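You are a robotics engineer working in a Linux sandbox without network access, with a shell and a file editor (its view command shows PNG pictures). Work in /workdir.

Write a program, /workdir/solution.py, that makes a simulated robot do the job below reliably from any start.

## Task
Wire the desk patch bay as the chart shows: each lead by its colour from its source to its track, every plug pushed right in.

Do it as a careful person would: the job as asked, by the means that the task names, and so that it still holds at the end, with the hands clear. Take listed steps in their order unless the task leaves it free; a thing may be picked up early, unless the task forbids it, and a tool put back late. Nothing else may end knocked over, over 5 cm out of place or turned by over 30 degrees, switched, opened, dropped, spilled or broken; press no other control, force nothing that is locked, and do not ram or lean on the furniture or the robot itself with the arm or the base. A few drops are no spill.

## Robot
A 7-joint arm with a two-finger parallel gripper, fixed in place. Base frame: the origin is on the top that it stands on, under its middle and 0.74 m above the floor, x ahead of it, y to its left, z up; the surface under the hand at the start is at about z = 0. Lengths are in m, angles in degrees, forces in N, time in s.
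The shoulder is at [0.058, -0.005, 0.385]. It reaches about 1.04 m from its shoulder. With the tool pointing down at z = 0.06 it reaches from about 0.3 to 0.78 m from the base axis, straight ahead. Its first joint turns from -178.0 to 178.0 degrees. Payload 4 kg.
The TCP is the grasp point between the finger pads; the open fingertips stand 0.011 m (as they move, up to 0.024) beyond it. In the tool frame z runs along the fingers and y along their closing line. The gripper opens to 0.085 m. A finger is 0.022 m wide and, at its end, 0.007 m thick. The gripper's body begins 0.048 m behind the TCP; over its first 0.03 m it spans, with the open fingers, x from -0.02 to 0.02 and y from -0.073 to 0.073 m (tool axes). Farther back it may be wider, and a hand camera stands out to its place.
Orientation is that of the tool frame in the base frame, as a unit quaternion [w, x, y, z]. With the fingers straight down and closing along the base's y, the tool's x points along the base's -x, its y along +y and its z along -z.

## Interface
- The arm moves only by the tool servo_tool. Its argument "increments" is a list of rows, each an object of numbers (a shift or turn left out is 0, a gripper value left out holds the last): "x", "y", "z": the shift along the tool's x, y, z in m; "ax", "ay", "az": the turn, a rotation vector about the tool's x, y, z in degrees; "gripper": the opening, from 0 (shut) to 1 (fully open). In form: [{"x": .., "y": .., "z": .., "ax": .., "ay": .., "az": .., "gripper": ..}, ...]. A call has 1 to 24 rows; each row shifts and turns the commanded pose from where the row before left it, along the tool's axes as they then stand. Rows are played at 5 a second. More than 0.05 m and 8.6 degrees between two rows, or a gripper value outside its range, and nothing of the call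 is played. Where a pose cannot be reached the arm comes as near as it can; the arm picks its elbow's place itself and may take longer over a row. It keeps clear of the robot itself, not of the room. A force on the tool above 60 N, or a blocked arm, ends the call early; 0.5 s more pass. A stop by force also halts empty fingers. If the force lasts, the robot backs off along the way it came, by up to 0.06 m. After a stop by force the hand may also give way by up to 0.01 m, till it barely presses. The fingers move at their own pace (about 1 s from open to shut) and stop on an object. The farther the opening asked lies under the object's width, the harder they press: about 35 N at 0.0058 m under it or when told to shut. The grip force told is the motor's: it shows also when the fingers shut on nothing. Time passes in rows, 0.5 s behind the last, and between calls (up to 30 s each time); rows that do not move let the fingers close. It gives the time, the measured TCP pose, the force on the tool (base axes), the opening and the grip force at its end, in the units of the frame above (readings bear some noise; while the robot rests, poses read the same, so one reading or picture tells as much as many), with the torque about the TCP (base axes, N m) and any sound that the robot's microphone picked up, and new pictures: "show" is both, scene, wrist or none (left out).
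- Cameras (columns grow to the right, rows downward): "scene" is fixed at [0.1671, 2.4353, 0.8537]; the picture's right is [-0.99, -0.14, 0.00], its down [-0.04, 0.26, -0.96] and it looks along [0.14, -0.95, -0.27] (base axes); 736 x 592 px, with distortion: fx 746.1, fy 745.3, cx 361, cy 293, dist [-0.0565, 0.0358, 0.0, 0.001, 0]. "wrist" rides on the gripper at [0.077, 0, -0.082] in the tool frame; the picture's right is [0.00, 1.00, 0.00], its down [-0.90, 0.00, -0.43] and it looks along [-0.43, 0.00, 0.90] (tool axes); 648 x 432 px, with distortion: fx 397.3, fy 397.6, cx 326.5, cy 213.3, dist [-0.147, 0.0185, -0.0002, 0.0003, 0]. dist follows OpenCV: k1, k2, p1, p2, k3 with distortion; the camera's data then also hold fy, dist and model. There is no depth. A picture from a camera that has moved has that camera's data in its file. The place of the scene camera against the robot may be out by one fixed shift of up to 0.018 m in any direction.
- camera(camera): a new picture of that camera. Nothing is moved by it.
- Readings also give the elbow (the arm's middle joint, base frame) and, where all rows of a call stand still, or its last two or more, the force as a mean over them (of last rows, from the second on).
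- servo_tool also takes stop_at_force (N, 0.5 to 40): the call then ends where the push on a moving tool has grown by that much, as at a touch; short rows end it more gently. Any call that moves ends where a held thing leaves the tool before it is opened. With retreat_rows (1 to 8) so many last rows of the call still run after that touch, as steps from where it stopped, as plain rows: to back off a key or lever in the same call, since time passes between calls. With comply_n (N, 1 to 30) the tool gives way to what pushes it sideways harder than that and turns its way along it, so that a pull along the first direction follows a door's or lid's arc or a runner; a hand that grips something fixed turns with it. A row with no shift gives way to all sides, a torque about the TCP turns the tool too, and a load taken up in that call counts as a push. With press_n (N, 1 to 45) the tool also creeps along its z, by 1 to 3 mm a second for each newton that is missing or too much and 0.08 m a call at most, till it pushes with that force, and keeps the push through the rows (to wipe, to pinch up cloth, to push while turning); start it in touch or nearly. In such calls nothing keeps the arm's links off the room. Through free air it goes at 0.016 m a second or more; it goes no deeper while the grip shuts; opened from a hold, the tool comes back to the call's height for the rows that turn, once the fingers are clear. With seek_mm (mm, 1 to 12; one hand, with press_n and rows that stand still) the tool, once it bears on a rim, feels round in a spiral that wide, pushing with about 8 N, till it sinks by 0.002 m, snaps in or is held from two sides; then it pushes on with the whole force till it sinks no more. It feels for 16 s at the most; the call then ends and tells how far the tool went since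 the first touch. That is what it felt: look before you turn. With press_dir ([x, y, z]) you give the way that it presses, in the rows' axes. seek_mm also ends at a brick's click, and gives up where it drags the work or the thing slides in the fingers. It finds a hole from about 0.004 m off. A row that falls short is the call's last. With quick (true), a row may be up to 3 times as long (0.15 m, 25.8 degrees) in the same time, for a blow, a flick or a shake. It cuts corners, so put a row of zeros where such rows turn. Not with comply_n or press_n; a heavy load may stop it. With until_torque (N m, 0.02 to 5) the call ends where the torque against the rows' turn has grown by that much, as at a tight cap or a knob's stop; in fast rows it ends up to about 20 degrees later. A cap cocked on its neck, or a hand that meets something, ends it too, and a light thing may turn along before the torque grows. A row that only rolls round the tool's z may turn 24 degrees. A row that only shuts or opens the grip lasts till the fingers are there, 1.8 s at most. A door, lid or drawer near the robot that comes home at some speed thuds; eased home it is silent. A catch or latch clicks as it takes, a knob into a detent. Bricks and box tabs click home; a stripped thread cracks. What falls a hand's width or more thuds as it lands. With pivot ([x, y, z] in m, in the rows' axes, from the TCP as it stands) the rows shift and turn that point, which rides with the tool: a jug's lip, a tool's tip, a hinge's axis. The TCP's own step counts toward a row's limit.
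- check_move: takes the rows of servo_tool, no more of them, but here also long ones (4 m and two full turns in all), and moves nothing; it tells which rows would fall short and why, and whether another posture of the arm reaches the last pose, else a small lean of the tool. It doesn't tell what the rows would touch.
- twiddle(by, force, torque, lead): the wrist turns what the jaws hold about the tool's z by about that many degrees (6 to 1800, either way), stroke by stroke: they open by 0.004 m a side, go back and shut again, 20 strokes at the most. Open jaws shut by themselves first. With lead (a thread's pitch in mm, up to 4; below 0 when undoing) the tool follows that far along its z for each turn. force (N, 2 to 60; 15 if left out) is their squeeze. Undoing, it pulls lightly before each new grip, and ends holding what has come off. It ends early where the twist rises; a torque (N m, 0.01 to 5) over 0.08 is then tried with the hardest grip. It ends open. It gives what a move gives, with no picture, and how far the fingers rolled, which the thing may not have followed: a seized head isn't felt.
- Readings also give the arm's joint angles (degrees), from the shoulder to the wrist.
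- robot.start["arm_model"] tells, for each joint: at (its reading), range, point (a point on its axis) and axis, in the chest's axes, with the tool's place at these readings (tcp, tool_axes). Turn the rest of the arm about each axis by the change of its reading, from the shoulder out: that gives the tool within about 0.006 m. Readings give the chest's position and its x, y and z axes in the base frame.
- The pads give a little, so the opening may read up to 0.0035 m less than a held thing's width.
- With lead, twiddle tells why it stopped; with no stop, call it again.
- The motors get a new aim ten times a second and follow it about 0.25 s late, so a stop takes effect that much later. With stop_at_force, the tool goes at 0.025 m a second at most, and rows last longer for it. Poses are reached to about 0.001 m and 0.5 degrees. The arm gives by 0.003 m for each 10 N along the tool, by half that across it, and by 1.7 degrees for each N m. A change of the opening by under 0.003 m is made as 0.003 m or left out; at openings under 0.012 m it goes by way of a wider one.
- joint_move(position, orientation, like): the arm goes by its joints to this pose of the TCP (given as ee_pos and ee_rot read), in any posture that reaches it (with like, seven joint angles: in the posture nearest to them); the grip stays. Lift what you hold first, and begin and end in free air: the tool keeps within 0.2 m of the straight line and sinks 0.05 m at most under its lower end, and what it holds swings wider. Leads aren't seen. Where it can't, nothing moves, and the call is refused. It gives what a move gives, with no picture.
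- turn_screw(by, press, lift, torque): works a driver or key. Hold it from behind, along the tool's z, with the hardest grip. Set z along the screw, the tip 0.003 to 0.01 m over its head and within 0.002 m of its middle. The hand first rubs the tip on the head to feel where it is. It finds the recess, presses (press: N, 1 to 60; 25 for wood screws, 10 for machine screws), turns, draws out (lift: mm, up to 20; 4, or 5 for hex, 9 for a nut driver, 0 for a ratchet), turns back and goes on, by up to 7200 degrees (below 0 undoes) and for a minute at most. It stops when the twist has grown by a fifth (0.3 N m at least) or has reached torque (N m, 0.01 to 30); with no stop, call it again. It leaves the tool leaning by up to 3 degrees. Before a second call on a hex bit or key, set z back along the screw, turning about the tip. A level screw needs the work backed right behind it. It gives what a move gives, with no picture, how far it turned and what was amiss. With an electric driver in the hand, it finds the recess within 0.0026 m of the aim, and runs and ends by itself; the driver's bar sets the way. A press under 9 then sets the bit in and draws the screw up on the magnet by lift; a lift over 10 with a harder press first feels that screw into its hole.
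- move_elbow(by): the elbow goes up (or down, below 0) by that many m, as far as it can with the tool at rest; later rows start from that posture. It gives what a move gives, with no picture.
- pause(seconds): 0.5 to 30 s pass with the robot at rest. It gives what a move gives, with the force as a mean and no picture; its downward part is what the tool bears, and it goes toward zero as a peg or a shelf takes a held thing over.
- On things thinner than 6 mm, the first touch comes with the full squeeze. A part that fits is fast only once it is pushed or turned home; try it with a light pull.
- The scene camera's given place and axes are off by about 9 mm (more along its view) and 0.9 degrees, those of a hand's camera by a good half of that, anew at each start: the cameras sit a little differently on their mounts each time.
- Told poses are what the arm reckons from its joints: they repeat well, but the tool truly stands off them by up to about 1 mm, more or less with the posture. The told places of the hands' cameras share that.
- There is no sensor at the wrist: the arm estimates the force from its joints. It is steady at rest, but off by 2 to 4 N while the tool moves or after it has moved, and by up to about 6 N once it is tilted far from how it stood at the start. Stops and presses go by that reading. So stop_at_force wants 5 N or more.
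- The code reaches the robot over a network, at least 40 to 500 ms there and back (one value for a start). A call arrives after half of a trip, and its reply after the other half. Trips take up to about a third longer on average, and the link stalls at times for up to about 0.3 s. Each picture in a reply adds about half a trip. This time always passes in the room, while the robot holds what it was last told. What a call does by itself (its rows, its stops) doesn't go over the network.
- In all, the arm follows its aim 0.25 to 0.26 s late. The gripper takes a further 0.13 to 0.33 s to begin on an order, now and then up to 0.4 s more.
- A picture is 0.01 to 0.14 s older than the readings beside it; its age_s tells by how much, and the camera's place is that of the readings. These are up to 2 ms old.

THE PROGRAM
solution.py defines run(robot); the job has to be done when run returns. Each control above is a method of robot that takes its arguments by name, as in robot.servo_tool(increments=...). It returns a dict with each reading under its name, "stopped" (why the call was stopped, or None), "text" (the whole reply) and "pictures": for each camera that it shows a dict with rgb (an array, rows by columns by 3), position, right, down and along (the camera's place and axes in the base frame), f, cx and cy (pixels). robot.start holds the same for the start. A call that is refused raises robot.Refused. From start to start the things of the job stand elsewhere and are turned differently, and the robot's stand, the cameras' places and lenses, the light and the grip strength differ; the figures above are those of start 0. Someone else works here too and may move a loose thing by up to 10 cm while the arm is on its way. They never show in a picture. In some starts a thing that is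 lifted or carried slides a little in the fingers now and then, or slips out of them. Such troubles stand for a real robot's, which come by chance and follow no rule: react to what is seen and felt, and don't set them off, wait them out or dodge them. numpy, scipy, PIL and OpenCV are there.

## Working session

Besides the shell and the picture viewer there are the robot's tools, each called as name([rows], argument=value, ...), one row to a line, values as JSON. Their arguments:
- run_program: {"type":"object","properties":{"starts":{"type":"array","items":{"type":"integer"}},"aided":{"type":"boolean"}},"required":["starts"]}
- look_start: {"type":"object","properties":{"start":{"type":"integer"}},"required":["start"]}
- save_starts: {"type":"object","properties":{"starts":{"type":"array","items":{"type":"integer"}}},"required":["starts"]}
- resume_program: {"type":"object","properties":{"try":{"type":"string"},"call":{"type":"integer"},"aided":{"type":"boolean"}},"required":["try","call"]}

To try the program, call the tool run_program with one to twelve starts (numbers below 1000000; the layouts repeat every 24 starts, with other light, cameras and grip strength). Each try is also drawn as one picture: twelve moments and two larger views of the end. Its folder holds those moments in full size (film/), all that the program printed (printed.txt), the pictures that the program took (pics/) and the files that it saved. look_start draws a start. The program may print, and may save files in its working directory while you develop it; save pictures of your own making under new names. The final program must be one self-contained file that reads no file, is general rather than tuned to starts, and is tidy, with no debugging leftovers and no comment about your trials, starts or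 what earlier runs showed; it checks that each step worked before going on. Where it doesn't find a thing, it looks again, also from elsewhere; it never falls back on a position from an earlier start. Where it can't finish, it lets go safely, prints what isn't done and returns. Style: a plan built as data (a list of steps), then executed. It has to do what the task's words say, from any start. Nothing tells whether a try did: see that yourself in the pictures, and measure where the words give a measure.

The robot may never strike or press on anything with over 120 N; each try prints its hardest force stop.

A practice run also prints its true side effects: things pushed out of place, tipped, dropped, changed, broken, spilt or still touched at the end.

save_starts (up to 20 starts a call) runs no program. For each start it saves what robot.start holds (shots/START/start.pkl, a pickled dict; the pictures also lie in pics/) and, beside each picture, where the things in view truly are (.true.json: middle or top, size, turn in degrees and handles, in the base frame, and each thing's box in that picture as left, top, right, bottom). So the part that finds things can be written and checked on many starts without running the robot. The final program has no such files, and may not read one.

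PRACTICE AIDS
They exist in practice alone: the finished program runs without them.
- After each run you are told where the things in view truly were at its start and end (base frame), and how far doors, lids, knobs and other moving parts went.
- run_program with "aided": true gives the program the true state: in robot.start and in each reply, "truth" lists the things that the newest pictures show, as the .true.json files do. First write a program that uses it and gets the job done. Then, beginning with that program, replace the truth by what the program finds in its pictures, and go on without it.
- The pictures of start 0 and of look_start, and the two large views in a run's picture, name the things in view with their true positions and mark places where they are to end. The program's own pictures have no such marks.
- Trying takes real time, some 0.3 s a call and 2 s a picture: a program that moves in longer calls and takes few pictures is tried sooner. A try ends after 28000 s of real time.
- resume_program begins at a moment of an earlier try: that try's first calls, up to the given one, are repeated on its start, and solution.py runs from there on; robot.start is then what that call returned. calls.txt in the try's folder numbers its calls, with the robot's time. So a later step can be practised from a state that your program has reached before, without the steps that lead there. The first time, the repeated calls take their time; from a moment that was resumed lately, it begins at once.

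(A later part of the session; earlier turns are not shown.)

View /workdir/runs/018_start1/film.png

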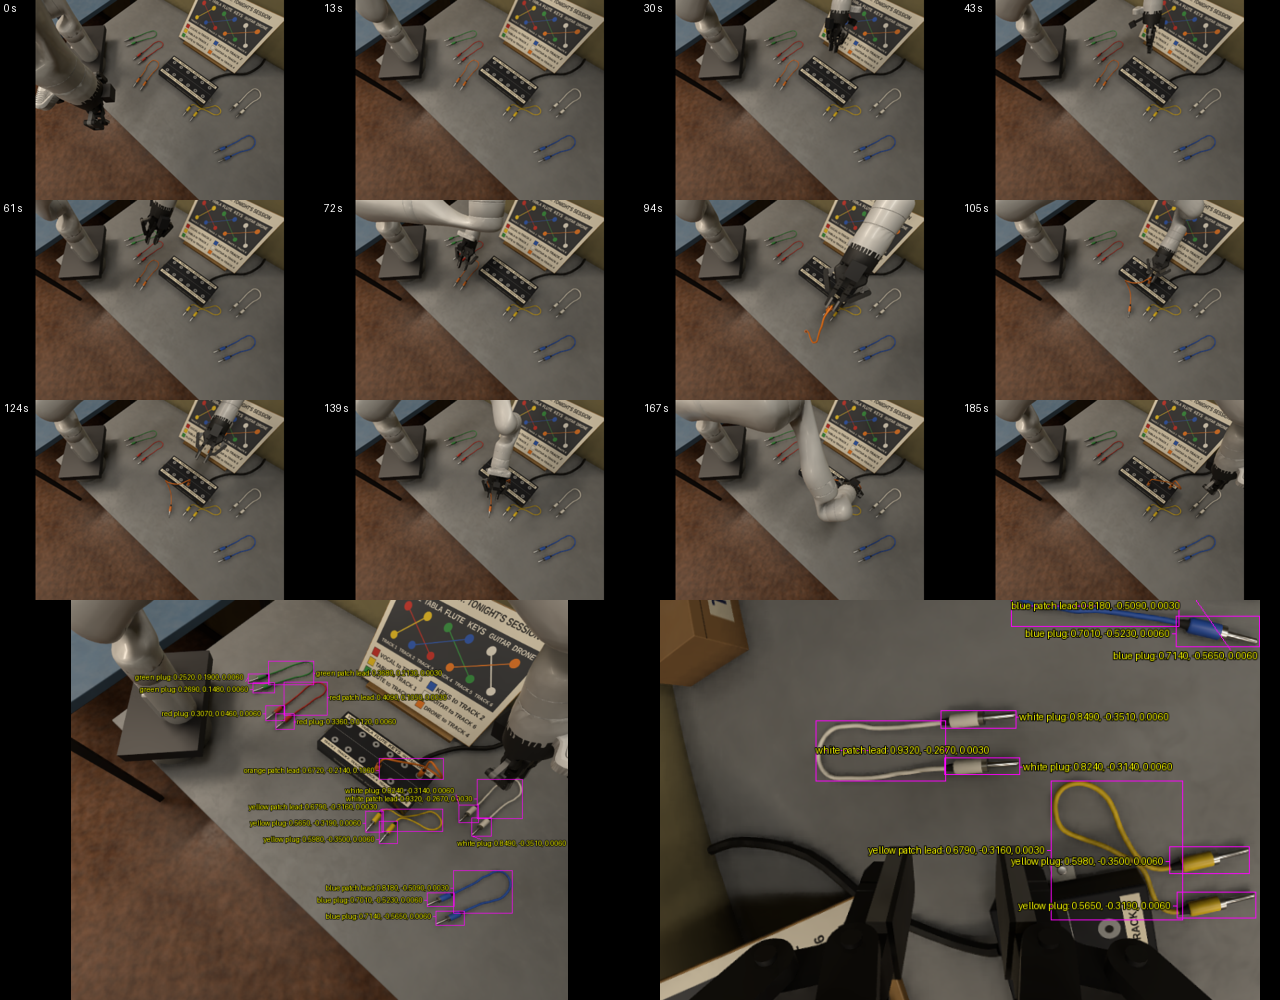

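```bash
cd /workdir && ls && wc -l src/* && cat src/a_geom.py src/b_arm.py
```

```text
__pycache__
build.sh
core.py
dev.py
exp0.py
exp1.py
exp2.py
exp3.py
exp4.py
exp5.py
exp6.py
exp7.py
exp_base.py
kin0.py
lg.sh
lib0.py
mont.py
pics
runs
shots
solution.py
src
start0
t1.py
t2.py
t3.py
t4.py
t5.py
t6.py
t7.py
trace.py
v
  208 src/a_geom.py
  196 src/b_arm.py
  136 src/c_bay.py
   58 src/d_chart.py
  208 src/e_sight.py
  166 src/g_room.py
  210 src/h_plan.py
  283 src/i_job.py
 1465 total
"""Wires the desk patch bay as its chart shows, with the hand camera alone."""
import itertools

import cv2
import numpy as np
from scipy import ndimage
from scipy.optimize import least_squares, linear_sum_assignment
from scipy.spatial import cKDTree
from scipy.spatial.transform import Rotation

UP = np.array([0.0, 0.0, 1.0])


# ---------------------------------------------------------------- geometry

def unit(v):
    v = np.asarray(v, float)
    return v / np.maximum(np.linalg.norm(v, axis=-1, keepdims=True), 1e-12)


def flat(v):
    return np.asarray(v, float) * [1.0, 1.0, 0.0]


def heading(degrees):
    a = np.radians(degrees)
    return np.stack([np.cos(a), np.sin(a), np.zeros_like(a)], -1)


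def bearing(v):
    return np.degrees(np.arctan2(v[..., 1], v[..., 0]))


def wrap(degrees):
    return (degrees + 180.0) % 360.0 - 180.0


def between(a, b):
    return np.degrees(np.arccos(np.clip(np.sum(unit(a) * unit(b), -1), -1.0, 1.0)))


def turn(axis, degrees):
    return Rotation.from_rotvec(unit(axis) * np.radians(degrees)).as_matrix()


def axes(z, x_hint):
    """Rotation matrices with the given z and with x as near to x_hint as it can be."""
    z = unit(z)
    x = unit(x_hint - z * np.sum(z * x_hint, -1, keepdims=True))
    z = np.broadcast_to(z, x.shape)
    return np.stack([x, np.cross(z, x), z], -1)


class Pose:
    """A place p and axes R (as columns) in the base frame."""

    def __init__(self, p, R):
        self.p, self.R = np.asarray(p, float), np.asarray(R, float)

    def __matmul__(self, other):
        return Pose(self.p + self.R @ other.p, self.R @ other.R)

    def __add__(self, shift):
        return Pose(self.p + shift, self.R)

    def inverse(self):
        return Pose(-self.R.T @ self.p, self.R.T)

    def out(self, points):
        return np.asarray(points, float) @ self.R.T + self.p

    def into(self, points):
        return (np.asarray(points, float) - self.p) @ self.R

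    def angle_to(self, other):
        return np.degrees(np.arccos(np.clip((np.sum(self.R * other.R) - 1) / 2, -1.0, 1.0)))

    def toward(self, other, step, angle):
        """Evenly spaced poses from here (left out) to other, at most step and angle apart."""
        count = int(max(1, np.ceil(np.linalg.norm(other.p - self.p) / step),
                        np.ceil(self.angle_to(other) / angle)))
        parts = np.arange(1, count + 1)[:, None] / count
        spins = Rotation.from_rotvec(parts * Rotation.from_matrix(self.R.T @ other.R).as_rotvec())
        return [Pose(self.p + t * (other.p - self.p), self.R @ r)
                for t, r in zip(parts, spins.as_matrix())]


def along_path(poses, step, angle):
    """The poses of a path, its first included, filled in to the given spacing."""
    return [poses[0]] + [p for a, b in zip(poses, poses[1:]) for p in a.toward(b, step, angle)]


def stacked(poses):
    return np.array([q.p for q in poses]), np.array([q.R for q in poses])


class Box:
    def __init__(self, low, high, pose=None):
        low, high = np.array(low, float), np.array(high, float)
        self.middle, self.half = (low + high) / 2, np.abs(high - low) / 2
        self.pose = pose or Pose(np.zeros(3), np.eye(3))

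    def distance(self, points):
        over = np.abs(self.pose.into(points) - self.middle) - self.half
        return np.linalg.norm(np.maximum(over, 0), axis=-1) + np.minimum(over.max(-1), 0)

    def edges(self, spacing):
        """Points along the twelve edges."""
        ticks = [np.linspace(-1, 1, int(np.ceil(2 * h / spacing)) + 1) for h in self.half]
        grid = np.array(list(itertools.product(*ticks)))
        grid = grid[(np.abs(grid) == 1).sum(1) >= 2]
        return self.pose.out(self.middle + grid * self.half)

    def hides(self, eye, points):
        """Whether the box lies on the way from eye to each of the points."""
        start = self.pose.into(eye) - self.middle
        way = self.pose.into(points) - self.middle - start
        way = np.where(np.abs(way) < 1e-9, 1e-9, way)
        a, b = (-self.half - start) / way, (self.half - start) / way
        near, far = np.minimum(a, b).max(-1), np.maximum(a, b).min(-1)
        return (near < far) & (far > 0) & (near < 1)


# ---------------------------------------------------------------- pictures

class Lens:
    """The hand camera: its optics, and how it truly sits against its told place."""

    def __init__(self, picture, tool):
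        self.focal = np.array([picture["f"], picture.get("fy", picture["f"])], float)
        self.centre = np.array([picture["cx"], picture["cy"]], float)
        self.dist = np.array(picture.get("dist", np.zeros(5)), float)
        self.size = np.array(picture["rgb"].shape[1::-1])
        self.told_mount = tool.inverse() @ self.told(picture)
        self.error = Pose(np.zeros(3), np.eye(3))

    @staticmethod
    def told(picture):
        R = np.column_stack([picture["right"], picture["down"], picture["along"]])
        return Pose(picture["position"], Rotation.from_matrix(R).as_matrix())

    @property
    def mount(self):
        return self.told_mount @ self.error

    def pixels(self, points):
        """Pixels of points in the camera's frame; those behind or far aside land off the picture."""
        depth = np.maximum(points[..., 2], 1e-4)
        x, y = points[..., 0] / depth, points[..., 1] / depth
        r2 = x * x + y * y
        k1, k2, p1, p2, k3 = self.dist
        gain = 1 + r2 * (k1 + r2 * (k2 + r2 * k3))
        bent = np.stack([x * gain + 2 * p1 * x * y + p2 * (r2 + 2 * x * x),
                         y * gain + p1 * (r2 + 2 * y * y) + 2 * p2 * x * y], -1)
        return np.where(r2[..., None] < 3.0, bent * self.focal + self.centre, -1e3)

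    def rays(self, pixels):
        """Directions in the camera's frame, scaled to a depth of one."""
        pixels = np.asarray(pixels, float)
        matrix = np.diag([*self.focal, 1.0])
        matrix[:2, 2] = self.centre
        xy = cv2.undistortPointsIter(pixels.reshape(-1, 1, 2), matrix, self.dist, None, None,
                                     (cv2.TERM_CRITERIA_COUNT, 20, 0)).reshape(pixels.shape)
        return np.concatenate([xy, np.ones_like(xy[..., :1])], -1)

    def holds(self, pixels, border=0):
        return np.all((pixels >= border) & (pixels <= self.size - 1 - border), -1)


def sample(image, pixels):
    """The image's values at any array of pixels, interpolated."""
    pixels = np.asarray(pixels, np.float32)
    rows = pixels.reshape(-1, pixels.shape[-2] if pixels.ndim > 2 else 1, 2)
    parts = [cv2.remap(image, rows[i:i + 30000], None, cv2.INTER_LINEAR)
             for i in range(0, len(rows), 30000)]
    return np.concatenate(parts).reshape(pixels.shape[:-1] + image.shape[2:])


class View:
    """One picture of the hand camera."""

    def __init__(self, lens, picture, tool, gap):
        self.lens, self.tool, self.gap = lens, tool, gap
        self.told = lens.told(picture)
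        self.rgb = np.asarray(picture["rgb"], np.float32)
        self.grey = self.rgb.mean(2)
        self.layers = {}

    @property
    def camera(self):
        return self.told @ self.lens.error

    def pixels(self, points):
        return self.lens.pixels(self.camera.into(points))

    def rays(self, pixels):
        return self.lens.rays(pixels) @ self.camera.R.T

    def on_level(self, pixels, z):
        eye, rays = self.camera.p, self.rays(pixels)
        return eye + rays * (z - eye[2]) / np.minimum(rays[..., 2:], -1e-3)


def level_grid(frame, xs, ys, z=0.0):
    """A grid of points in a frame's x-y plane, with rows along y."""
    x, y = np.meshgrid(xs, ys)
    return frame.out(np.stack([x, y, np.full_like(x, z)], -1))


# ---------------------------------------------------------------- the robot

FULL_GAP = 0.085
PAD_HALF = 0.011
PAD_END = 0.025


class Halted(Exception):
    """A step did not work; it may be tried again."""


def hand_boxes(gap):
    """The hand's shape in the tool frame at an opening, the two pads first."""
    g = gap / 2
    end = PAD_END - 0.057 * (1 - np.sqrt(1 - ((g - 0.006) / 0.057) ** 2))
    back = end - PAD_END
    sides = [((-PAD_HALF, g, end - 0.037), (PAD_HALF, g + 0.007, end)),
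             ((-0.009, g + 0.007, end - 0.04), (0.009, g + 0.013, end - 0.006)),
             ((-0.015, g, back - 0.036), (0.015, g + 0.031, back - 0.013)),
             ((-0.019, g, -0.078), (0.019, 0.062 + g / 4, back - 0.036))]
    boxes = [Box(np.multiply(low, (1, s, 1)), np.multiply(high, (1, s, 1)))
             for low, high in sides for s in (1, -1)]
    camera = Pose((0.08, 0, -0.092), turn((0, 1, 0), -25.5))
    return boxes + [Box((-0.019, -0.043, -0.1), (0.019, 0.043, -0.048)),
                    Box((-0.056, -0.018, -0.121), (-0.03, 0.018, -0.082)),
                    Box((-0.016, -0.022, -0.021), (0.016, 0.022, 0.019), camera),
                    Box((-0.06, -0.008, -0.005), (0, 0.008, 0.005), camera),
                    Box((0.03, -0.05, -0.166), (0.079, 0.05, -0.141)),
                    Box((-0.038, -0.026, -0.26), (0.038, 0.026, -0.1)),
                    Box((-0.026, -0.038, -0.26), (0.026, 0.038, -0.1)),
                    Box((-0.046, -0.046, -0.355), (0.046, 0.046, -0.26))]


class Joints:
    """A close model of the arm: a ball joint, an elbow and another ball joint."""

    SWIVELS = np.arange(-60.0, 61.0, 10.0)

    def __init__(self, start):
        model = start["arm_model"]
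        points = np.array(model["point"]) + start["chest position"]
        tcp = np.array(model["tcp"]) + start["chest position"]
        self.shoulder = np.append(points[0, :2], points[1, 2])
        self.upper, self.lower, self.hand = (
            np.linalg.norm(a - b) for a, b in
            ((points[3], points[1]), (points[5], points[3]), (tcp, points[5])))
        self.low, self.high = np.array(model["range"], float).T

    def solve(self, p, R):
        """Joint angles by pose, elbow swivel and wrist flip, and the reach to spare by pose."""
        span = p - self.hand * R[:, :, 2] - self.shoulder
        length = np.linalg.norm(span, axis=1)
        spare = self.upper + self.lower - length
        line = unit(span)
        length = np.clip(length, self.upper - self.lower + 1e-3, self.upper + self.lower - 1e-4)
        ahead = (self.upper ** 2 - self.lower ** 2 + length ** 2) / (2 * length)
        above = unit(UP - line * line[:, 2:])
        swivel = np.radians(self.SWIVELS)[None, :, None]
        aside = above[:, None] * np.cos(swivel) + np.cross(line, above)[:, None] * np.sin(swivel)
        elbow = (line * ahead[:, None])[:, None] + aside * np.sqrt(
            self.upper ** 2 - ahead ** 2)[:, None, None]
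        upper, lower = unit(elbow), unit((line * length[:, None])[:, None] - elbow)
        hinge = unit(np.cross(upper, lower))
        lean = np.where(np.sum(flat(upper) * np.cross(hinge, UP), -1) < 0, -1.0, 1.0)
        q1 = bearing(upper * lean[..., None])
        q2 = lean * between(upper, UP)
        pivot = heading(q1 + 90)
        q3 = np.degrees(np.arctan2(np.sum(np.cross(hinge, pivot) * upper, -1),
                                   np.sum(hinge * pivot, -1)))
        forearm = np.stack([np.cross(hinge, lower), hinge, lower], -2)
        wrist = forearm @ (R * [-1.0, -1.0, 1.0])[:, None]
        q5 = -np.degrees(np.arctan2(wrist[..., 1, 2], wrist[..., 0, 2]))
        q6 = np.degrees(np.arccos(np.clip(wrist[..., 2, 2], -1, 1)))
        q7 = -np.degrees(np.arctan2(wrist[..., 2, 1], -wrist[..., 2, 0]))
        arm = [q1, q2, q3, between(upper, lower)]
        return np.stack([np.stack(arm + [q5, q6, q7], -1),
                         np.stack(arm + [wrap(q5 + 180), -q6, wrap(q7 + 180)], -1)], 2), spare

    def ease(self, p, R):
        """How comfortably each pose is reached, in degrees to spare; below zero it is not."""
        q, spare = self.solve(p, R)
        slack = np.minimum(q - self.low, self.high - q)[..., 0, [1, 3, 5]].min(-1)
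        slack = (slack - np.maximum(np.abs(self.SWIVELS) - 30, 0) / 3).max(1)
        return np.minimum(slack - 3, (spare - 0.008) * 1000)

    def costs(self, p, R):
        """The joint angles and their cost, by pose, swivel and flip; 100 or more is out of reach."""
        q, spare = self.solve(p, R)
        slack = np.minimum(q - self.low, self.high - q)
        stretch = np.maximum(1 - spare / 0.06, 0) ** 2 + 100.0 * (spare < 0.008)
        return q, (np.sum(np.maximum(1 - slack / [40, 20, 40, 15, 60, 20, 60], 0) ** 2, -1)
                   + (self.SWIVELS[:, None] / 60) ** 2 + stretch[:, None, None]
                   + 100.0 * (slack.min(-1) < 2))

    def strain(self, p, R, flipped=None):
        """By pose: the cost of its best posture, with a little more for a flip of the wrist."""
        cost = self.costs(p, R)[1].min(1)
        if flipped is not None:
            cost[:, int(not flipped)] += 1.0
        return cost.min(1)

    def postures(self, path):
        """Postures at a path's first pose from which the joints can follow it, the best first."""
        q, cost = self.costs(*stacked(along_path(path, 0.03, 8)))
        q, cost = q.reshape(len(q), -1, 7), cost.reshape(len(q), -1)
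        cost = np.where(cost < 100, cost / 4, cost)
        total = cost[-1]
        for i in range(len(q) - 2, -1, -1):
            jump = np.abs(q[i][:, None] - q[i + 1][None])[..., 3:].max(-1)
            total = cost[i] + np.min(total + (jump / 45) ** 2 + 100.0 * (jump > 75), 1)
        order = [k for k in np.argsort(total + 3 * cost[0]) if total[k] < 100]
        firsts = {k % 2: k for k in reversed(order)}
        return [q[0, k] for k in sorted(firsts.values(), key=order.index)]


class Arm:
    """Moves the tool by poses in the base frame, and takes the hand camera's pictures."""

    def __init__(self, robot):
        self.robot = robot
        self.note(robot.start)
        self.joints = Joints(robot.start)
        self.lens = Lens(robot.start["pictures"]["wrist"], self.pose)

    def note(self, reply):
        w, x, y, z = reply["ee_rot"]
        self.pose = Pose(reply["ee_pos"], Rotation.from_quat([x, y, z, w]).as_matrix())
        self.gap = reply["finger_gap"]
        self.force = np.array(reply.get("mean force", reply["wrist_force"]), float)
        self.angles = np.array(reply["joint angles"], float)
        return reply

    @staticmethod
    def rows(poses):
        rows = []
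        for a, b in zip(poses, poses[1:]):
            step = a.inverse() @ b
            values = [*step.p, *Rotation.from_matrix(step.R).as_rotvec(degrees=True)]
            rows.append(dict(zip(("x", "y", "z", "ax", "ay", "az"), map(float, values))))
        return rows

    def servo(self, rows, **options):
        return self.note(self.robot.servo_tool(increments=rows, **options))

    def follow(self, path, step=0.04, angle=8.0, **options):
        """Goes through the poses; returns why it was stopped, or None."""
        rows = self.rows(along_path([self.pose, *path], step, angle))
        for i in range(0, len(rows), 24):
            stopped = self.servo(rows[i:i + 24], **options)["stopped"]
            if stopped:
                return stopped
        return None

    def move(self, path, **options):
        stopped = self.follow(path, **options)
        if stopped:
            raise Halted(f"a move was stopped: {stopped}")

    def shift(self, by, step=0.01, **options):
        """Shifts the commanded pose, which under load is not the measured one."""
        return self.follow([self.pose + by], step, **options)

    def can_follow(self, path):
        poses = along_path([self.pose, *path], 0.5, 90)
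        while len(poses) > 25:
            detours = [a.angle_to(b) + 200 * np.linalg.norm(a.p - b.p) for a, b in zip(poses, poses[2:])]
            del poses[1 + int(np.argmin(detours))]
        try:
            return "every row is in reach" in self.robot.check_move(increments=self.rows(poses))["text"]
        except self.robot.Refused:
            return False

    def swing(self, pose, posture):
        """Goes by the joints to a pose in a posture."""
        x, y, z, w = Rotation.from_matrix(pose.R).as_quat().tolist()
        like = np.clip(posture, self.joints.low, self.joints.high).tolist()
        try:
            self.note(self.robot.joint_move(position=pose.p.tolist(), orientation=[w, x, y, z],
                                            like=like))
        except self.robot.Refused:
            return False
        return True

    def open_to(self, gap):
        return self.servo([{"gripper": float(np.clip(gap / FULL_GAP, 0, 1))}])

    def look(self, wait=1):
        reply = self.servo([{"x": 0.0}] * wait, show="wrist")
        return View(self.lens, reply["pictures"]["wrist"], self.pose, self.gap)

    def aimed(self, eye, target, up):
        """The tool's pose that puts the camera at eye, on target, with up at the picture's top."""
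        down, left, along = axes(np.subtract(target, eye), -np.asarray(up, float)).T
        return Pose(eye, np.column_stack([-left, down, along])) @ self.lens.mount.inverse()
```

```bash
cd /workdir && cat src/c_bay.py src/d_chart.py src/e_sight.py
```

```text
# ---------------------------------------------------------------- the patch bay

BAY_HEIGHT = 0.045
PITCH = 0.048
ROW_GAP = 0.064
RING = 0.0097
TRACK, SOURCE = 0, 1
SOCKETS = np.array([[((column - 2.5) * PITCH, (row - 0.5) * ROW_GAP, 0.0) for column in range(6)]
                    for row in (TRACK, SOURCE)])


def level_frame(origin, degrees):
    return Pose(origin, axes(UP, heading(degrees)))


def find_rings(view):
    """Places where a bright ring on a dark ground lies at the bay's height."""
    below = view.on_level(view.lens.centre, BAY_HEIGHT)
    ticks = np.arange(-0.5, 0.5, 0.0015)
    grid = level_grid(level_frame(below, 0.0), ticks, ticks)
    shade = np.log(sample(view.grey, view.pixels(grid)) + 10)

    def around(radius):
        return np.array([ndimage.shift(shade, offset[:2] * radius / 0.0015, order=1, mode="nearest")
                         for offset in heading(np.arange(0.0, 360.0, 30.0))])

    score = np.sort(around(0.0065), 0)[1] - np.sort(around(0.0125), 0)[-4]
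    score = cv2.GaussianBlur(score, (0, 0), 0.8)
    return grid[(score > 0.3) & (score == ndimage.maximum_filter(score, 11))]


def find_bay(view):
    """The bay's frame if the picture shows its sockets (it may be turned end for end), or None."""
    rings = find_rings(view)
    model = SOCKETS.reshape(-1, 3)
    best, most = None, 7
    for a, b in itertools.combinations(rings, 2):
        columns = round(np.linalg.norm(b - a) / PITCH)
        if not 2 <= columns <= 5 or abs(np.linalg.norm(b - a) / columns / PITCH - 1) > 0.06:
            continue
        R = axes(UP, b - a)
        for first in SOCKETS[:, :6 - columns].reshape(-1, 3):
            frame = Pose((a + b) / 2 - R @ (first + [columns * PITCH / 2, 0, 0]), R)
            misses = np.linalg.norm(frame.out(model)[:, None] - rings, axis=2).min(1)
            hit = (misses < 0.009).reshape(2, 6)
            score = hit.sum() - misses[hit.ravel()].mean() * 50
            if hit[:, 0].any() and hit[:, 5].any() and score > most:
                best, most = frame, score
    return best


def ring_centre(view, frame, place, search):
    """The pixel of the middle of the ring near a place in the bay's frame, or None."""
    ticks = np.arange(-search - 0.013, search + 0.0131, 0.0005)
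    spot = Pose(frame.out(place), frame.R)
    pixels = view.pixels(level_grid(spot, ticks, ticks))
    patch = np.log(sample(view.grey, pixels) + 10)
    radii = np.hypot(*np.mgrid[-24:25, -24:25]) * 0.0005
    template = ((radii < RING) & (radii > 0.002)).astype(np.float32)
    match = cv2.matchTemplate(patch, template, cv2.TM_CCOEFF_NORMED)
    _, quality, _, (i, j) = cv2.minMaxLoc(match)
    if not quality > 0.55:
        return None
    centre = np.array([ticks[i + 24], ticks[j + 24], 0.0])
    spokes = heading(np.arange(0.0, 360.0, 10.0))
    reach = np.arange(0.0058, 0.0136, 0.0002)
    for _ in range(2):
        pixels = view.pixels(spot.out(centre + spokes[:, None] * reach[:, None]))
        profile = sample(view.grey, pixels)
        inner, outer = profile[:, :6].mean(1), profile[:, -6:].mean(1)
        share = (profile - outer[:, None]) / np.maximum(inner - outer, 1)[:, None]
        radius = reach[0] + 0.0002 * np.clip(share, 0, 1).sum(1)
        good = (inner > 1.4 * outer + 3) & view.lens.holds(pixels).all(1)
        terms = np.column_stack([spokes[:, :2], np.ones(len(spokes))])
        for limit in (0.001, 0.0005, 0.0004):
            if good.sum() < 24:
                return None
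            fit = np.linalg.lstsq(terms[good], radius[good], rcond=None)[0]
            good &= np.abs(terms @ fit - radius) < limit
        centre[:2] += fit[:2]
    return view.pixels(spot.out(centre)) if abs(fit[2] - RING) < 0.001 else None


def calibrate(lens, views, frame):
    """Fits the bay's frame and the camera's seat to the rings; returns the frame and the count."""
    count = 0
    for search in (0.016, 0.004):
        seen = [(view.told, place, ring_centre(view, frame, place, search))
                for view in views for place in SOCKETS.reshape(-1, 3)]
        seen = [s for s in seen if s[2] is not None]
        if len(seen) < 6:
            break
        (eyes, turns), places = stacked([s[0] for s in seen]), np.array([s[1] for s in seen])
        pixels = np.array([s[2] for s in seen])

        def parts(v):
            return level_frame(v[:3], v[3]), Pose(v[4:7], Rotation.from_rotvec(v[7:]).as_matrix())

        def misfit(v):
            bay, error = parts(v)
            told = np.einsum("ni,nij->nj", bay.out(places) - eyes, turns)
            return np.concatenate([(lens.pixels(error.into(told)) - pixels).ravel(), v[4:7] / 0.02,
                                   v[7:] / 0.03, [(v[2] - BAY_HEIGHT) / 0.002]])

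        guess = np.concatenate([frame.p, [bearing(frame.R[:, 0])], np.zeros(6)])
        fit = least_squares(misfit, least_squares(misfit, guess, x_scale="jac").x, loss="soft_l1",
                            f_scale=0.7, x_scale="jac")
        frame, lens.error = parts(fit.x)
        count = int(np.sum(np.linalg.norm(fit.fun[:-7].reshape(-1, 2), axis=1) < 2))
    return frame, count


def facing_front(frame, views):
    """The frame with the tracks in front. Their label repeats itself from socket to socket."""
    step, repeat = 0.0005, {}
    for side in (-1, 1):
        grid = level_grid(frame, np.arange(-0.14, 0.14, step), side * np.arange(0.047, 0.056, step))
        scores = []
        for view in views:
            pixels = view.pixels(grid)
            if view.lens.holds(pixels).all():
                strip = np.log(sample(view.grey, pixels) + 10)
                strip -= cv2.blur(strip, (31, 1))
                scores.append(max(np.corrcoef(strip[:, :-n].ravel(), strip[:, n:].ravel())[0, 1]
                                  for n in range(int(0.045 / step), int(0.051 / step))))
        repeat[side] = np.mean(scores) if scores else 0.0
    return frame if repeat[-1] >= repeat[1] else Pose(frame.p, turn(UP, 180) @ frame.R)



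def bay_solids(frame):
    """The bay itself, the wall behind it, and the back of the desk, where other things stand."""
    return {"bay": Box((-0.153, -0.069, -BAY_HEIGHT), (0.153, 0.069, 0.0), frame),
            "wall": Box((-2.0, 0.42, -1.0), (2.0, 1.0, 2.0), frame),
            "back": Box((-2.0, 0.28, -1.0), (2.0, 1.0, 0.06), frame)}

# ---------------------------------------------------------------- the chart

HUES = {"red": 2.0, "orange": 24.0, "yellow": 48.0, "green": 126.0, "blue": 223.0}
COLOURS = [*HUES, "white"]
CHART_LEAN = Pose(UP * 0.17, turn((1, 0, 0), 60))
DISCS = CHART_LEAN.out(SOCKETS * [0.062 / PITCH, 0.073 / ROW_GAP, 0.0])


def opened(image, width):
    """The image without the bright things that are narrower than width."""
    shape = cv2.MORPH_ELLIPSE if width < 20 else cv2.MORPH_RECT
    return cv2.morphologyEx(image, cv2.MORPH_OPEN, cv2.getStructuringElement(shape, (width, width)))


def find_chart(view, bay):
    """The chart's level frame behind the bay and the pixels of its twelve discs, or None."""
    value = cv2.GaussianBlur(view.rgb.max(2), (0, 0), 0.8)
    spots = (opened(value, 9) > 1.4 * opened(value, 31) + 5).astype(np.uint8)
    _, _, stats, centres = cv2.connectedComponentsWithStats(spots)
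    centres = centres[stats[:, cv2.CC_STAT_AREA] < 900]
    if len(centres) < 12:
        return None
    tree = cKDTree(centres)
    feet = flat(level_grid(bay, np.arange(-0.25, 0.25, 0.006), np.arange(0.15, 0.5, 0.006)))
    feet, best, least = feet.reshape(-1, 3), None, np.inf
    for yaw in bearing(bay.R[:, 0]) + np.arange(-36.0, 37.0, 3.0):
        pixels = view.pixels(feet[:, None, None] + DISCS @ turn(UP, yaw).T)
        misses = np.minimum(tree.query(pixels, distance_upper_bound=14)[0], 14).mean((1, 2))
        if misses.min() < least:
            best, least = [*feet[misses.argmin()], yaw], misses.min()

    def misfit(v):
        pixels = view.pixels(level_frame(v[:3], v[3]).out(DISCS))
        return (pixels - centres[tree.query(pixels)[1]]).ravel()

    fit = least_squares(misfit, best, loss="soft_l1", x_scale="jac")
    if np.abs(fit.fun).max() > 5:
        return None
    frame = level_frame(flat(fit.x[:3]), fit.x[3])
    return frame, centres[tree.query(view.pixels(level_frame(fit.x[:3], fit.x[3]).out(DISCS)))[1]]


def read_chart(view, discs, grey):
    """For each colour its columns (track, source), or None if a disc's colour is unclear."""
    rgb = sample(cv2.blur(view.rgb, (3, 3)), discs) / grey
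    hue, strength, _ = np.moveaxis(cv2.cvtColor(rgb.astype(np.float32), cv2.COLOR_RGB2HSV), -1, 0)
    costs = np.stack([np.abs(wrap(hue - h)) / 20 + (strength < 0.3) for h in HUES.values()]
                     + [strength / 0.3], 1)
    columns = [linear_sum_assignment(cost)[1] for cost in costs]
    if max(cost[range(6), column].max() for cost, column in zip(costs, columns)) > 1:
        return None
    return dict(zip(COLOURS, np.transpose(columns).tolist()))


def chart_solids(frame):
    return {"chart": Box((-0.21, -0.19, -0.02), (0.21, 0.12, 0.003), frame @ CHART_LEAN),
            "easel": Box((-0.16, -0.125, 0.0), (0.16, 0.1, 0.03), frame)}

# ---------------------------------------------------------------- plugs and cables in pictures

# Distances along a plug, from the middle of its barrel toward its tip.
TIP, BARREL, BOOT = 0.0485, 0.0145, -0.0245
PLUG_RADIUS, CABLE_RADIUS = 0.0065, 0.0025
SHAFT = 0.03


class Plug:
    """The middle of a plug's barrel, and the way that its tip points."""

    def __init__(self, middle, way, score=1.0):
        self.middle, self.way, self.score = np.asarray(middle, float), unit(way), score

    def at(self, along):
        return self.middle + np.multiply.outer(along, self.way)

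    def moved(self, pose):
        return Plug(pose.out(self.middle), pose.R @ self.way, self.score)


def ramp(x, low, high):
    return np.clip((x - low) / (high - low), 0.0, 1.0)


def table_grey(views, bay):
    """The table's colour round the bay: the measure for white and for brightness."""
    grid = level_grid(bay, np.arange(-0.4, 0.4, 0.01), np.arange(-0.2, 0.15, 0.01), -BAY_HEIGHT)
    rgb = np.concatenate([sample(view.rgb, view.pixels(grid))[view.lens.holds(view.pixels(grid))]
                          for view in views])
    value = rgb.max(1)
    return np.median(rgb[value > 0.6 * np.percentile(value, 75)], 0).astype(np.float32)


class Sight:
    """Finds plugs and cables by their colour in any number of views."""

    # Spots of a plug's outline, as (along, across).
    INSIDE = list(itertools.product((-0.012, -0.006, 0.0, 0.006, 0.0125), (-0.005, 0.0, 0.005)))
    BESIDE = list(itertools.product((-0.01, 0.0, 0.01), (-0.0083, 0.0083)))
    AHEAD = [(0.0175, -0.003), (0.0175, 0.003), (0.027, -0.005), (0.027, 0.005)]
    ON_BOOT = [(-0.018, -0.0015), (-0.018, 0.0015), (-0.021, 0.0)]
    ON_CABLE = list(itertools.product((-0.029, -0.036), (-0.0025, 0.0, 0.0025)))
    SPOTS = np.array(INSIDE + BESIDE + AHEAD + ON_BOOT + ON_CABLE)
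    PARTS = np.cumsum([len(INSIDE), len(BESIDE), len(AHEAD), len(ON_BOOT)])

    def __init__(self, bay, solids, grey):
        self.bay, self.solids, self.grey = bay, solids, grey
        self.random = np.random.default_rng(0)
        rise = np.linspace(-1, 1, 160)
        self.ways = heading(np.arange(160) * 137.5) * np.sqrt(1 - rise ** 2)[:, None] + np.outer(rise, UP)

    def shadow(self, view, things):
        """A mask of the pixels that these convex sets of points cover."""
        mask = np.zeros(view.grey.shape, np.uint8)
        for points in things:
            pixels = view.pixels(points)
            pixels = pixels[pixels[:, 0] > -1e3]
            if len(pixels) > 2:
                cv2.fillConvexPoly(mask, cv2.convexHull(np.int32(pixels)), 1)
        return cv2.dilate(mask, np.ones((5, 5), np.uint8))

    def layers(self, view, colour):
        """By pixel: how well it has the colour, how dark it is, and whether it tells anything."""
        if colour not in view.layers:
            rgb = cv2.GaussianBlur(view.rgb, (0, 0), 0.6) / self.grey
            hue, strength, value = cv2.split(cv2.cvtColor(rgb, cv2.COLOR_RGB2HSV))
            plain = np.float32((strength < 0.2) & (value > 0.5) & (value < 1.45))
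            lighter = (value * (cv2.blur(plain, (71, 71)) + 0.02)
                       / (cv2.blur(plain * value, (71, 71)) + 0.02))
            hidden = [self.solids["chart"].edges(0.03)]
            if colour in HUES:
                tint = (ramp(np.abs(wrap(hue - HUES[colour])), *((14, 8) if HUES[colour] < 90 else (40, 25)))
                        * ramp(strength, *((0.25, 0.65) if HUES[colour] < 90 else (0.18, 0.5))) * ramp(value, 0.04, 0.1))
            elif colour == "white":
                tint = ramp(lighter, 1.1, 1.45) * ramp(strength, 0.35, 0.25)
                hidden += [Box((-0.15, y, 0), (0.15, y + 0.016, 0), self.bay).edges(0.03)
                           for y in (-0.062, 0.046)]
                hidden += list(self.bay.out(SOCKETS.reshape(-1, 1, 3) + RING * heading(np.arange(0.0, 360.0, 45.0))))
            else:
                tint = (ramp(lighter, 1.35, 1.25) * ramp(strength, 0.25, 0.18)
                        * ramp(value, 0.25, 0.4))
            hidden += [view.tool.out(box.edges(0.012)) for box in hand_boxes(view.gap)[:8]]
            valid = 1 - self.shadow(view, hidden)
            view.layers[colour] = np.float32(np.dstack([tint, ramp(lighter, 0.75, 0.45), np.ones_like(tint)])
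                                             * valid[..., None])
        return view.layers[colour]

    def read(self, view, colour, points):
        """The layers at points; what the bay hides tells nothing."""
        values = sample(self.layers(view, colour), view.pixels(points))
        return values * ~self.solids["bay"].hides(view.camera.p, points)[..., None]

    def scores(self, views, colour, middles, ways):
        """How well plugs at these places and ways match the views, from 0 to about 1."""
        total, weight = 0.0, 0.15
        for view in views:
            across = np.cross(ways, unit(middles - view.camera.p))
            side_on = ramp(np.linalg.norm(across, axis=1), 0.3, 0.75)
            points = (middles[:, None] + self.SPOTS[:, :1] * ways[:, None]
                      + self.SPOTS[:, 1:] * unit(across)[:, None])
            values = sample(self.layers(view, colour), view.pixels(points))
            inside, beside, ahead, boot, cable = np.split(values, self.PARTS, 1)
            seen = inside[..., 2].mean(1) * ~self.solids["bay"].hides(view.camera.p, middles)
            barrel = inside[..., 0].sum(1) / np.maximum(inside[..., 2].sum(1), 1.0)
            ends = (boot[..., 1].mean(1) + cable[..., 0].reshape(-1, 2, 3).max(2).mean(1)
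                    + 1 - ahead[..., 0].mean(1) - boot[..., 0].mean(1)) / 3
            match = (barrel * (1 - 0.8 * beside[..., 0].mean(1))
                     * (side_on * (0.2 + 0.8 * ends) + (1 - side_on) * 0.6))
            total, weight = total + seen * match, weight + seen
        return total / weight

    def ground(self, points):
        return BAY_HEIGHT * (self.solids["bay"].distance(flat(points) + UP * 0.01) < 0)

    def refine(self, views, colour, plug, lying=False, spread=0.003):
        """The best match near a plug, free in space or lying on the table."""
        keep = np.array([1.0, 1.0, 0.0 if lying else 1.0])
        middle, way = plug.middle * keep + UP * PLUG_RADIUS * lying, unit(plug.way * keep)
        for spread in spread * 0.7 ** np.arange(7):
            middles = middle + self.random.normal(0, spread, (250, 3)) * keep
            ways = unit(way + self.random.normal(0, spread * 60, (250, 3)) * keep)
            scores = self.scores(views, colour, middles, ways)
            best = np.argsort(-scores)[:20]
            middle, way = middles[best].mean(0), unit(ways[best].mean(0))
        return Plug(middle, way, scores[best].mean())

    def settle(self, views, colour, plug):
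        """A refined plug, taken to lie on the table unless the views say otherwise."""
        free = self.refine(views, colour, plug)
        if free.middle[2] > 0.03 or abs(free.way[2]) > 0.7:
            return free
        lying = self.refine(views, colour, free, lying=True)
        return lying if lying.score > free.score - 0.025 else free

    def seeds(self, views, colour):
        """Places in space where the colour is as thick as a barrel."""
        heights = np.arange(PLUG_RADIUS, 0.2, 0.004)
        ball = np.concatenate([np.eye(3), -np.eye(3)]) * 0.004
        seeds = []
        for view in views:
            depth = cv2.distanceTransform(np.uint8(self.layers(view, colour)[..., 0] > 0.5), cv2.DIST_L2, 5)
            depth = cv2.GaussianBlur(depth, (0, 0), 1.5)
            peaks = np.argwhere((depth > 1.2) & (depth == ndimage.maximum_filter(depth, 9)))
            for row, column in peaks:
                places = view.on_level([column, row], heights[:, None])
                radius = depth[row, column] * view.camera.into(places)[:, 2] / view.lens.focal[0]
                places = places[(radius > 0.0033) & (radius < 0.009)]
                if len(places):
                    values = sum(self.read(other, colour, places[:, None] + ball).mean(1) for other in views)
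                    fill = values[:, 0] / (values[:, 2] + 0.15) - places[:, 2] / 2
                    seeds.append((fill.max(), places[fill.argmax()]))
        kept = []
        for fill, place in sorted(seeds, key=lambda seed: -seed[0]):
            if fill > 0.35 and all(np.linalg.norm(place - other) > 0.007 for other in kept):
                kept.append(place)
        return kept[:40]

    def plugs(self, views, colour, wanted=lambda place: True):
        """The plugs of a colour, the best match first."""
        guesses = []
        for seed in filter(wanted, self.seeds(views, colour)):
            ways = np.repeat(self.ways, 5, 0)
            middles = seed + ways * np.tile(np.linspace(-0.008, 0.008, 5), len(self.ways))[:, None]
            scores = self.scores(views, colour, middles, ways)
            for along in (TIP, BOOT):
                ends = middles + ways * along
                scores -= 20 * np.maximum(self.ground(ends) - 0.004 - ends[:, 2], 0)
            guesses.append(Plug(middles[scores.argmax()], ways[scores.argmax()], scores.max()))
        found = []
        for guess in sorted(guesses, key=lambda plug: -plug.score)[:8]:
            if all(np.linalg.norm(guess.middle - plug.middle) > 0.012 for plug in found):
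                found.append(self.settle(views, colour, guess))
        found = [plug for plug in found if plug.score > 0.42 and wanted(plug.middle)]
        return sorted(found, key=lambda plug: -plug.score)[:2]

    def bare(self, views, points):
        """Whether the bare table shows at points, in the latest view that holds them."""
        bare = np.zeros(points.shape[:-1], bool)
        for view in views:
            values = self.read(view, "table", points)
            bare = np.where(values[..., 2] > 0.99, values[..., 0] > 0.5, bare)
        return bare

    def pieces(self, views, colour, plugs):
        """Pieces of a cable that lie on the table, as plugs; the score is best at its middle."""
        ticks = np.arange(-0.27, 0.27, 0.0015)
        grid = level_grid(level_frame(flat(plugs[0].middle), 0.0), ticks, ticks, CABLE_RADIUS)
        values = np.array([self.read(view, colour, grid) for view in views])
        seen = values[..., 2] > 0.99
        points = grid[np.all((values[..., 0] > 0.4) | ~seen, 0) & seen.any(0)]
        if not len(points):
            return []
        tree, pieces = cKDTree(points), []
        for point in points:
            near = points[tree.query_ball_point(point, 0.013)]
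            reach = min(np.linalg.norm(point - plug.at(BOOT)) for plug in plugs)
            if len(near) < 25 or reach < 0.025 or any(np.linalg.norm(point - q.middle) < 0.012 for q in pieces):
                continue
            _, spread, ways = np.linalg.svd(near - near.mean(0), full_matrices=False)
            if spread[1] < 0.33 * spread[0] and 0.4 < len(near) / 58 < 1.5:
                pieces.append(Plug(near.mean(0), ways[0], min(reach / 0.12, 1.0)))
        return pieces

    def in_hand(self, view, colour, held):
        """The held plug in the tool's frame, as the picture shows it."""
        return held
```

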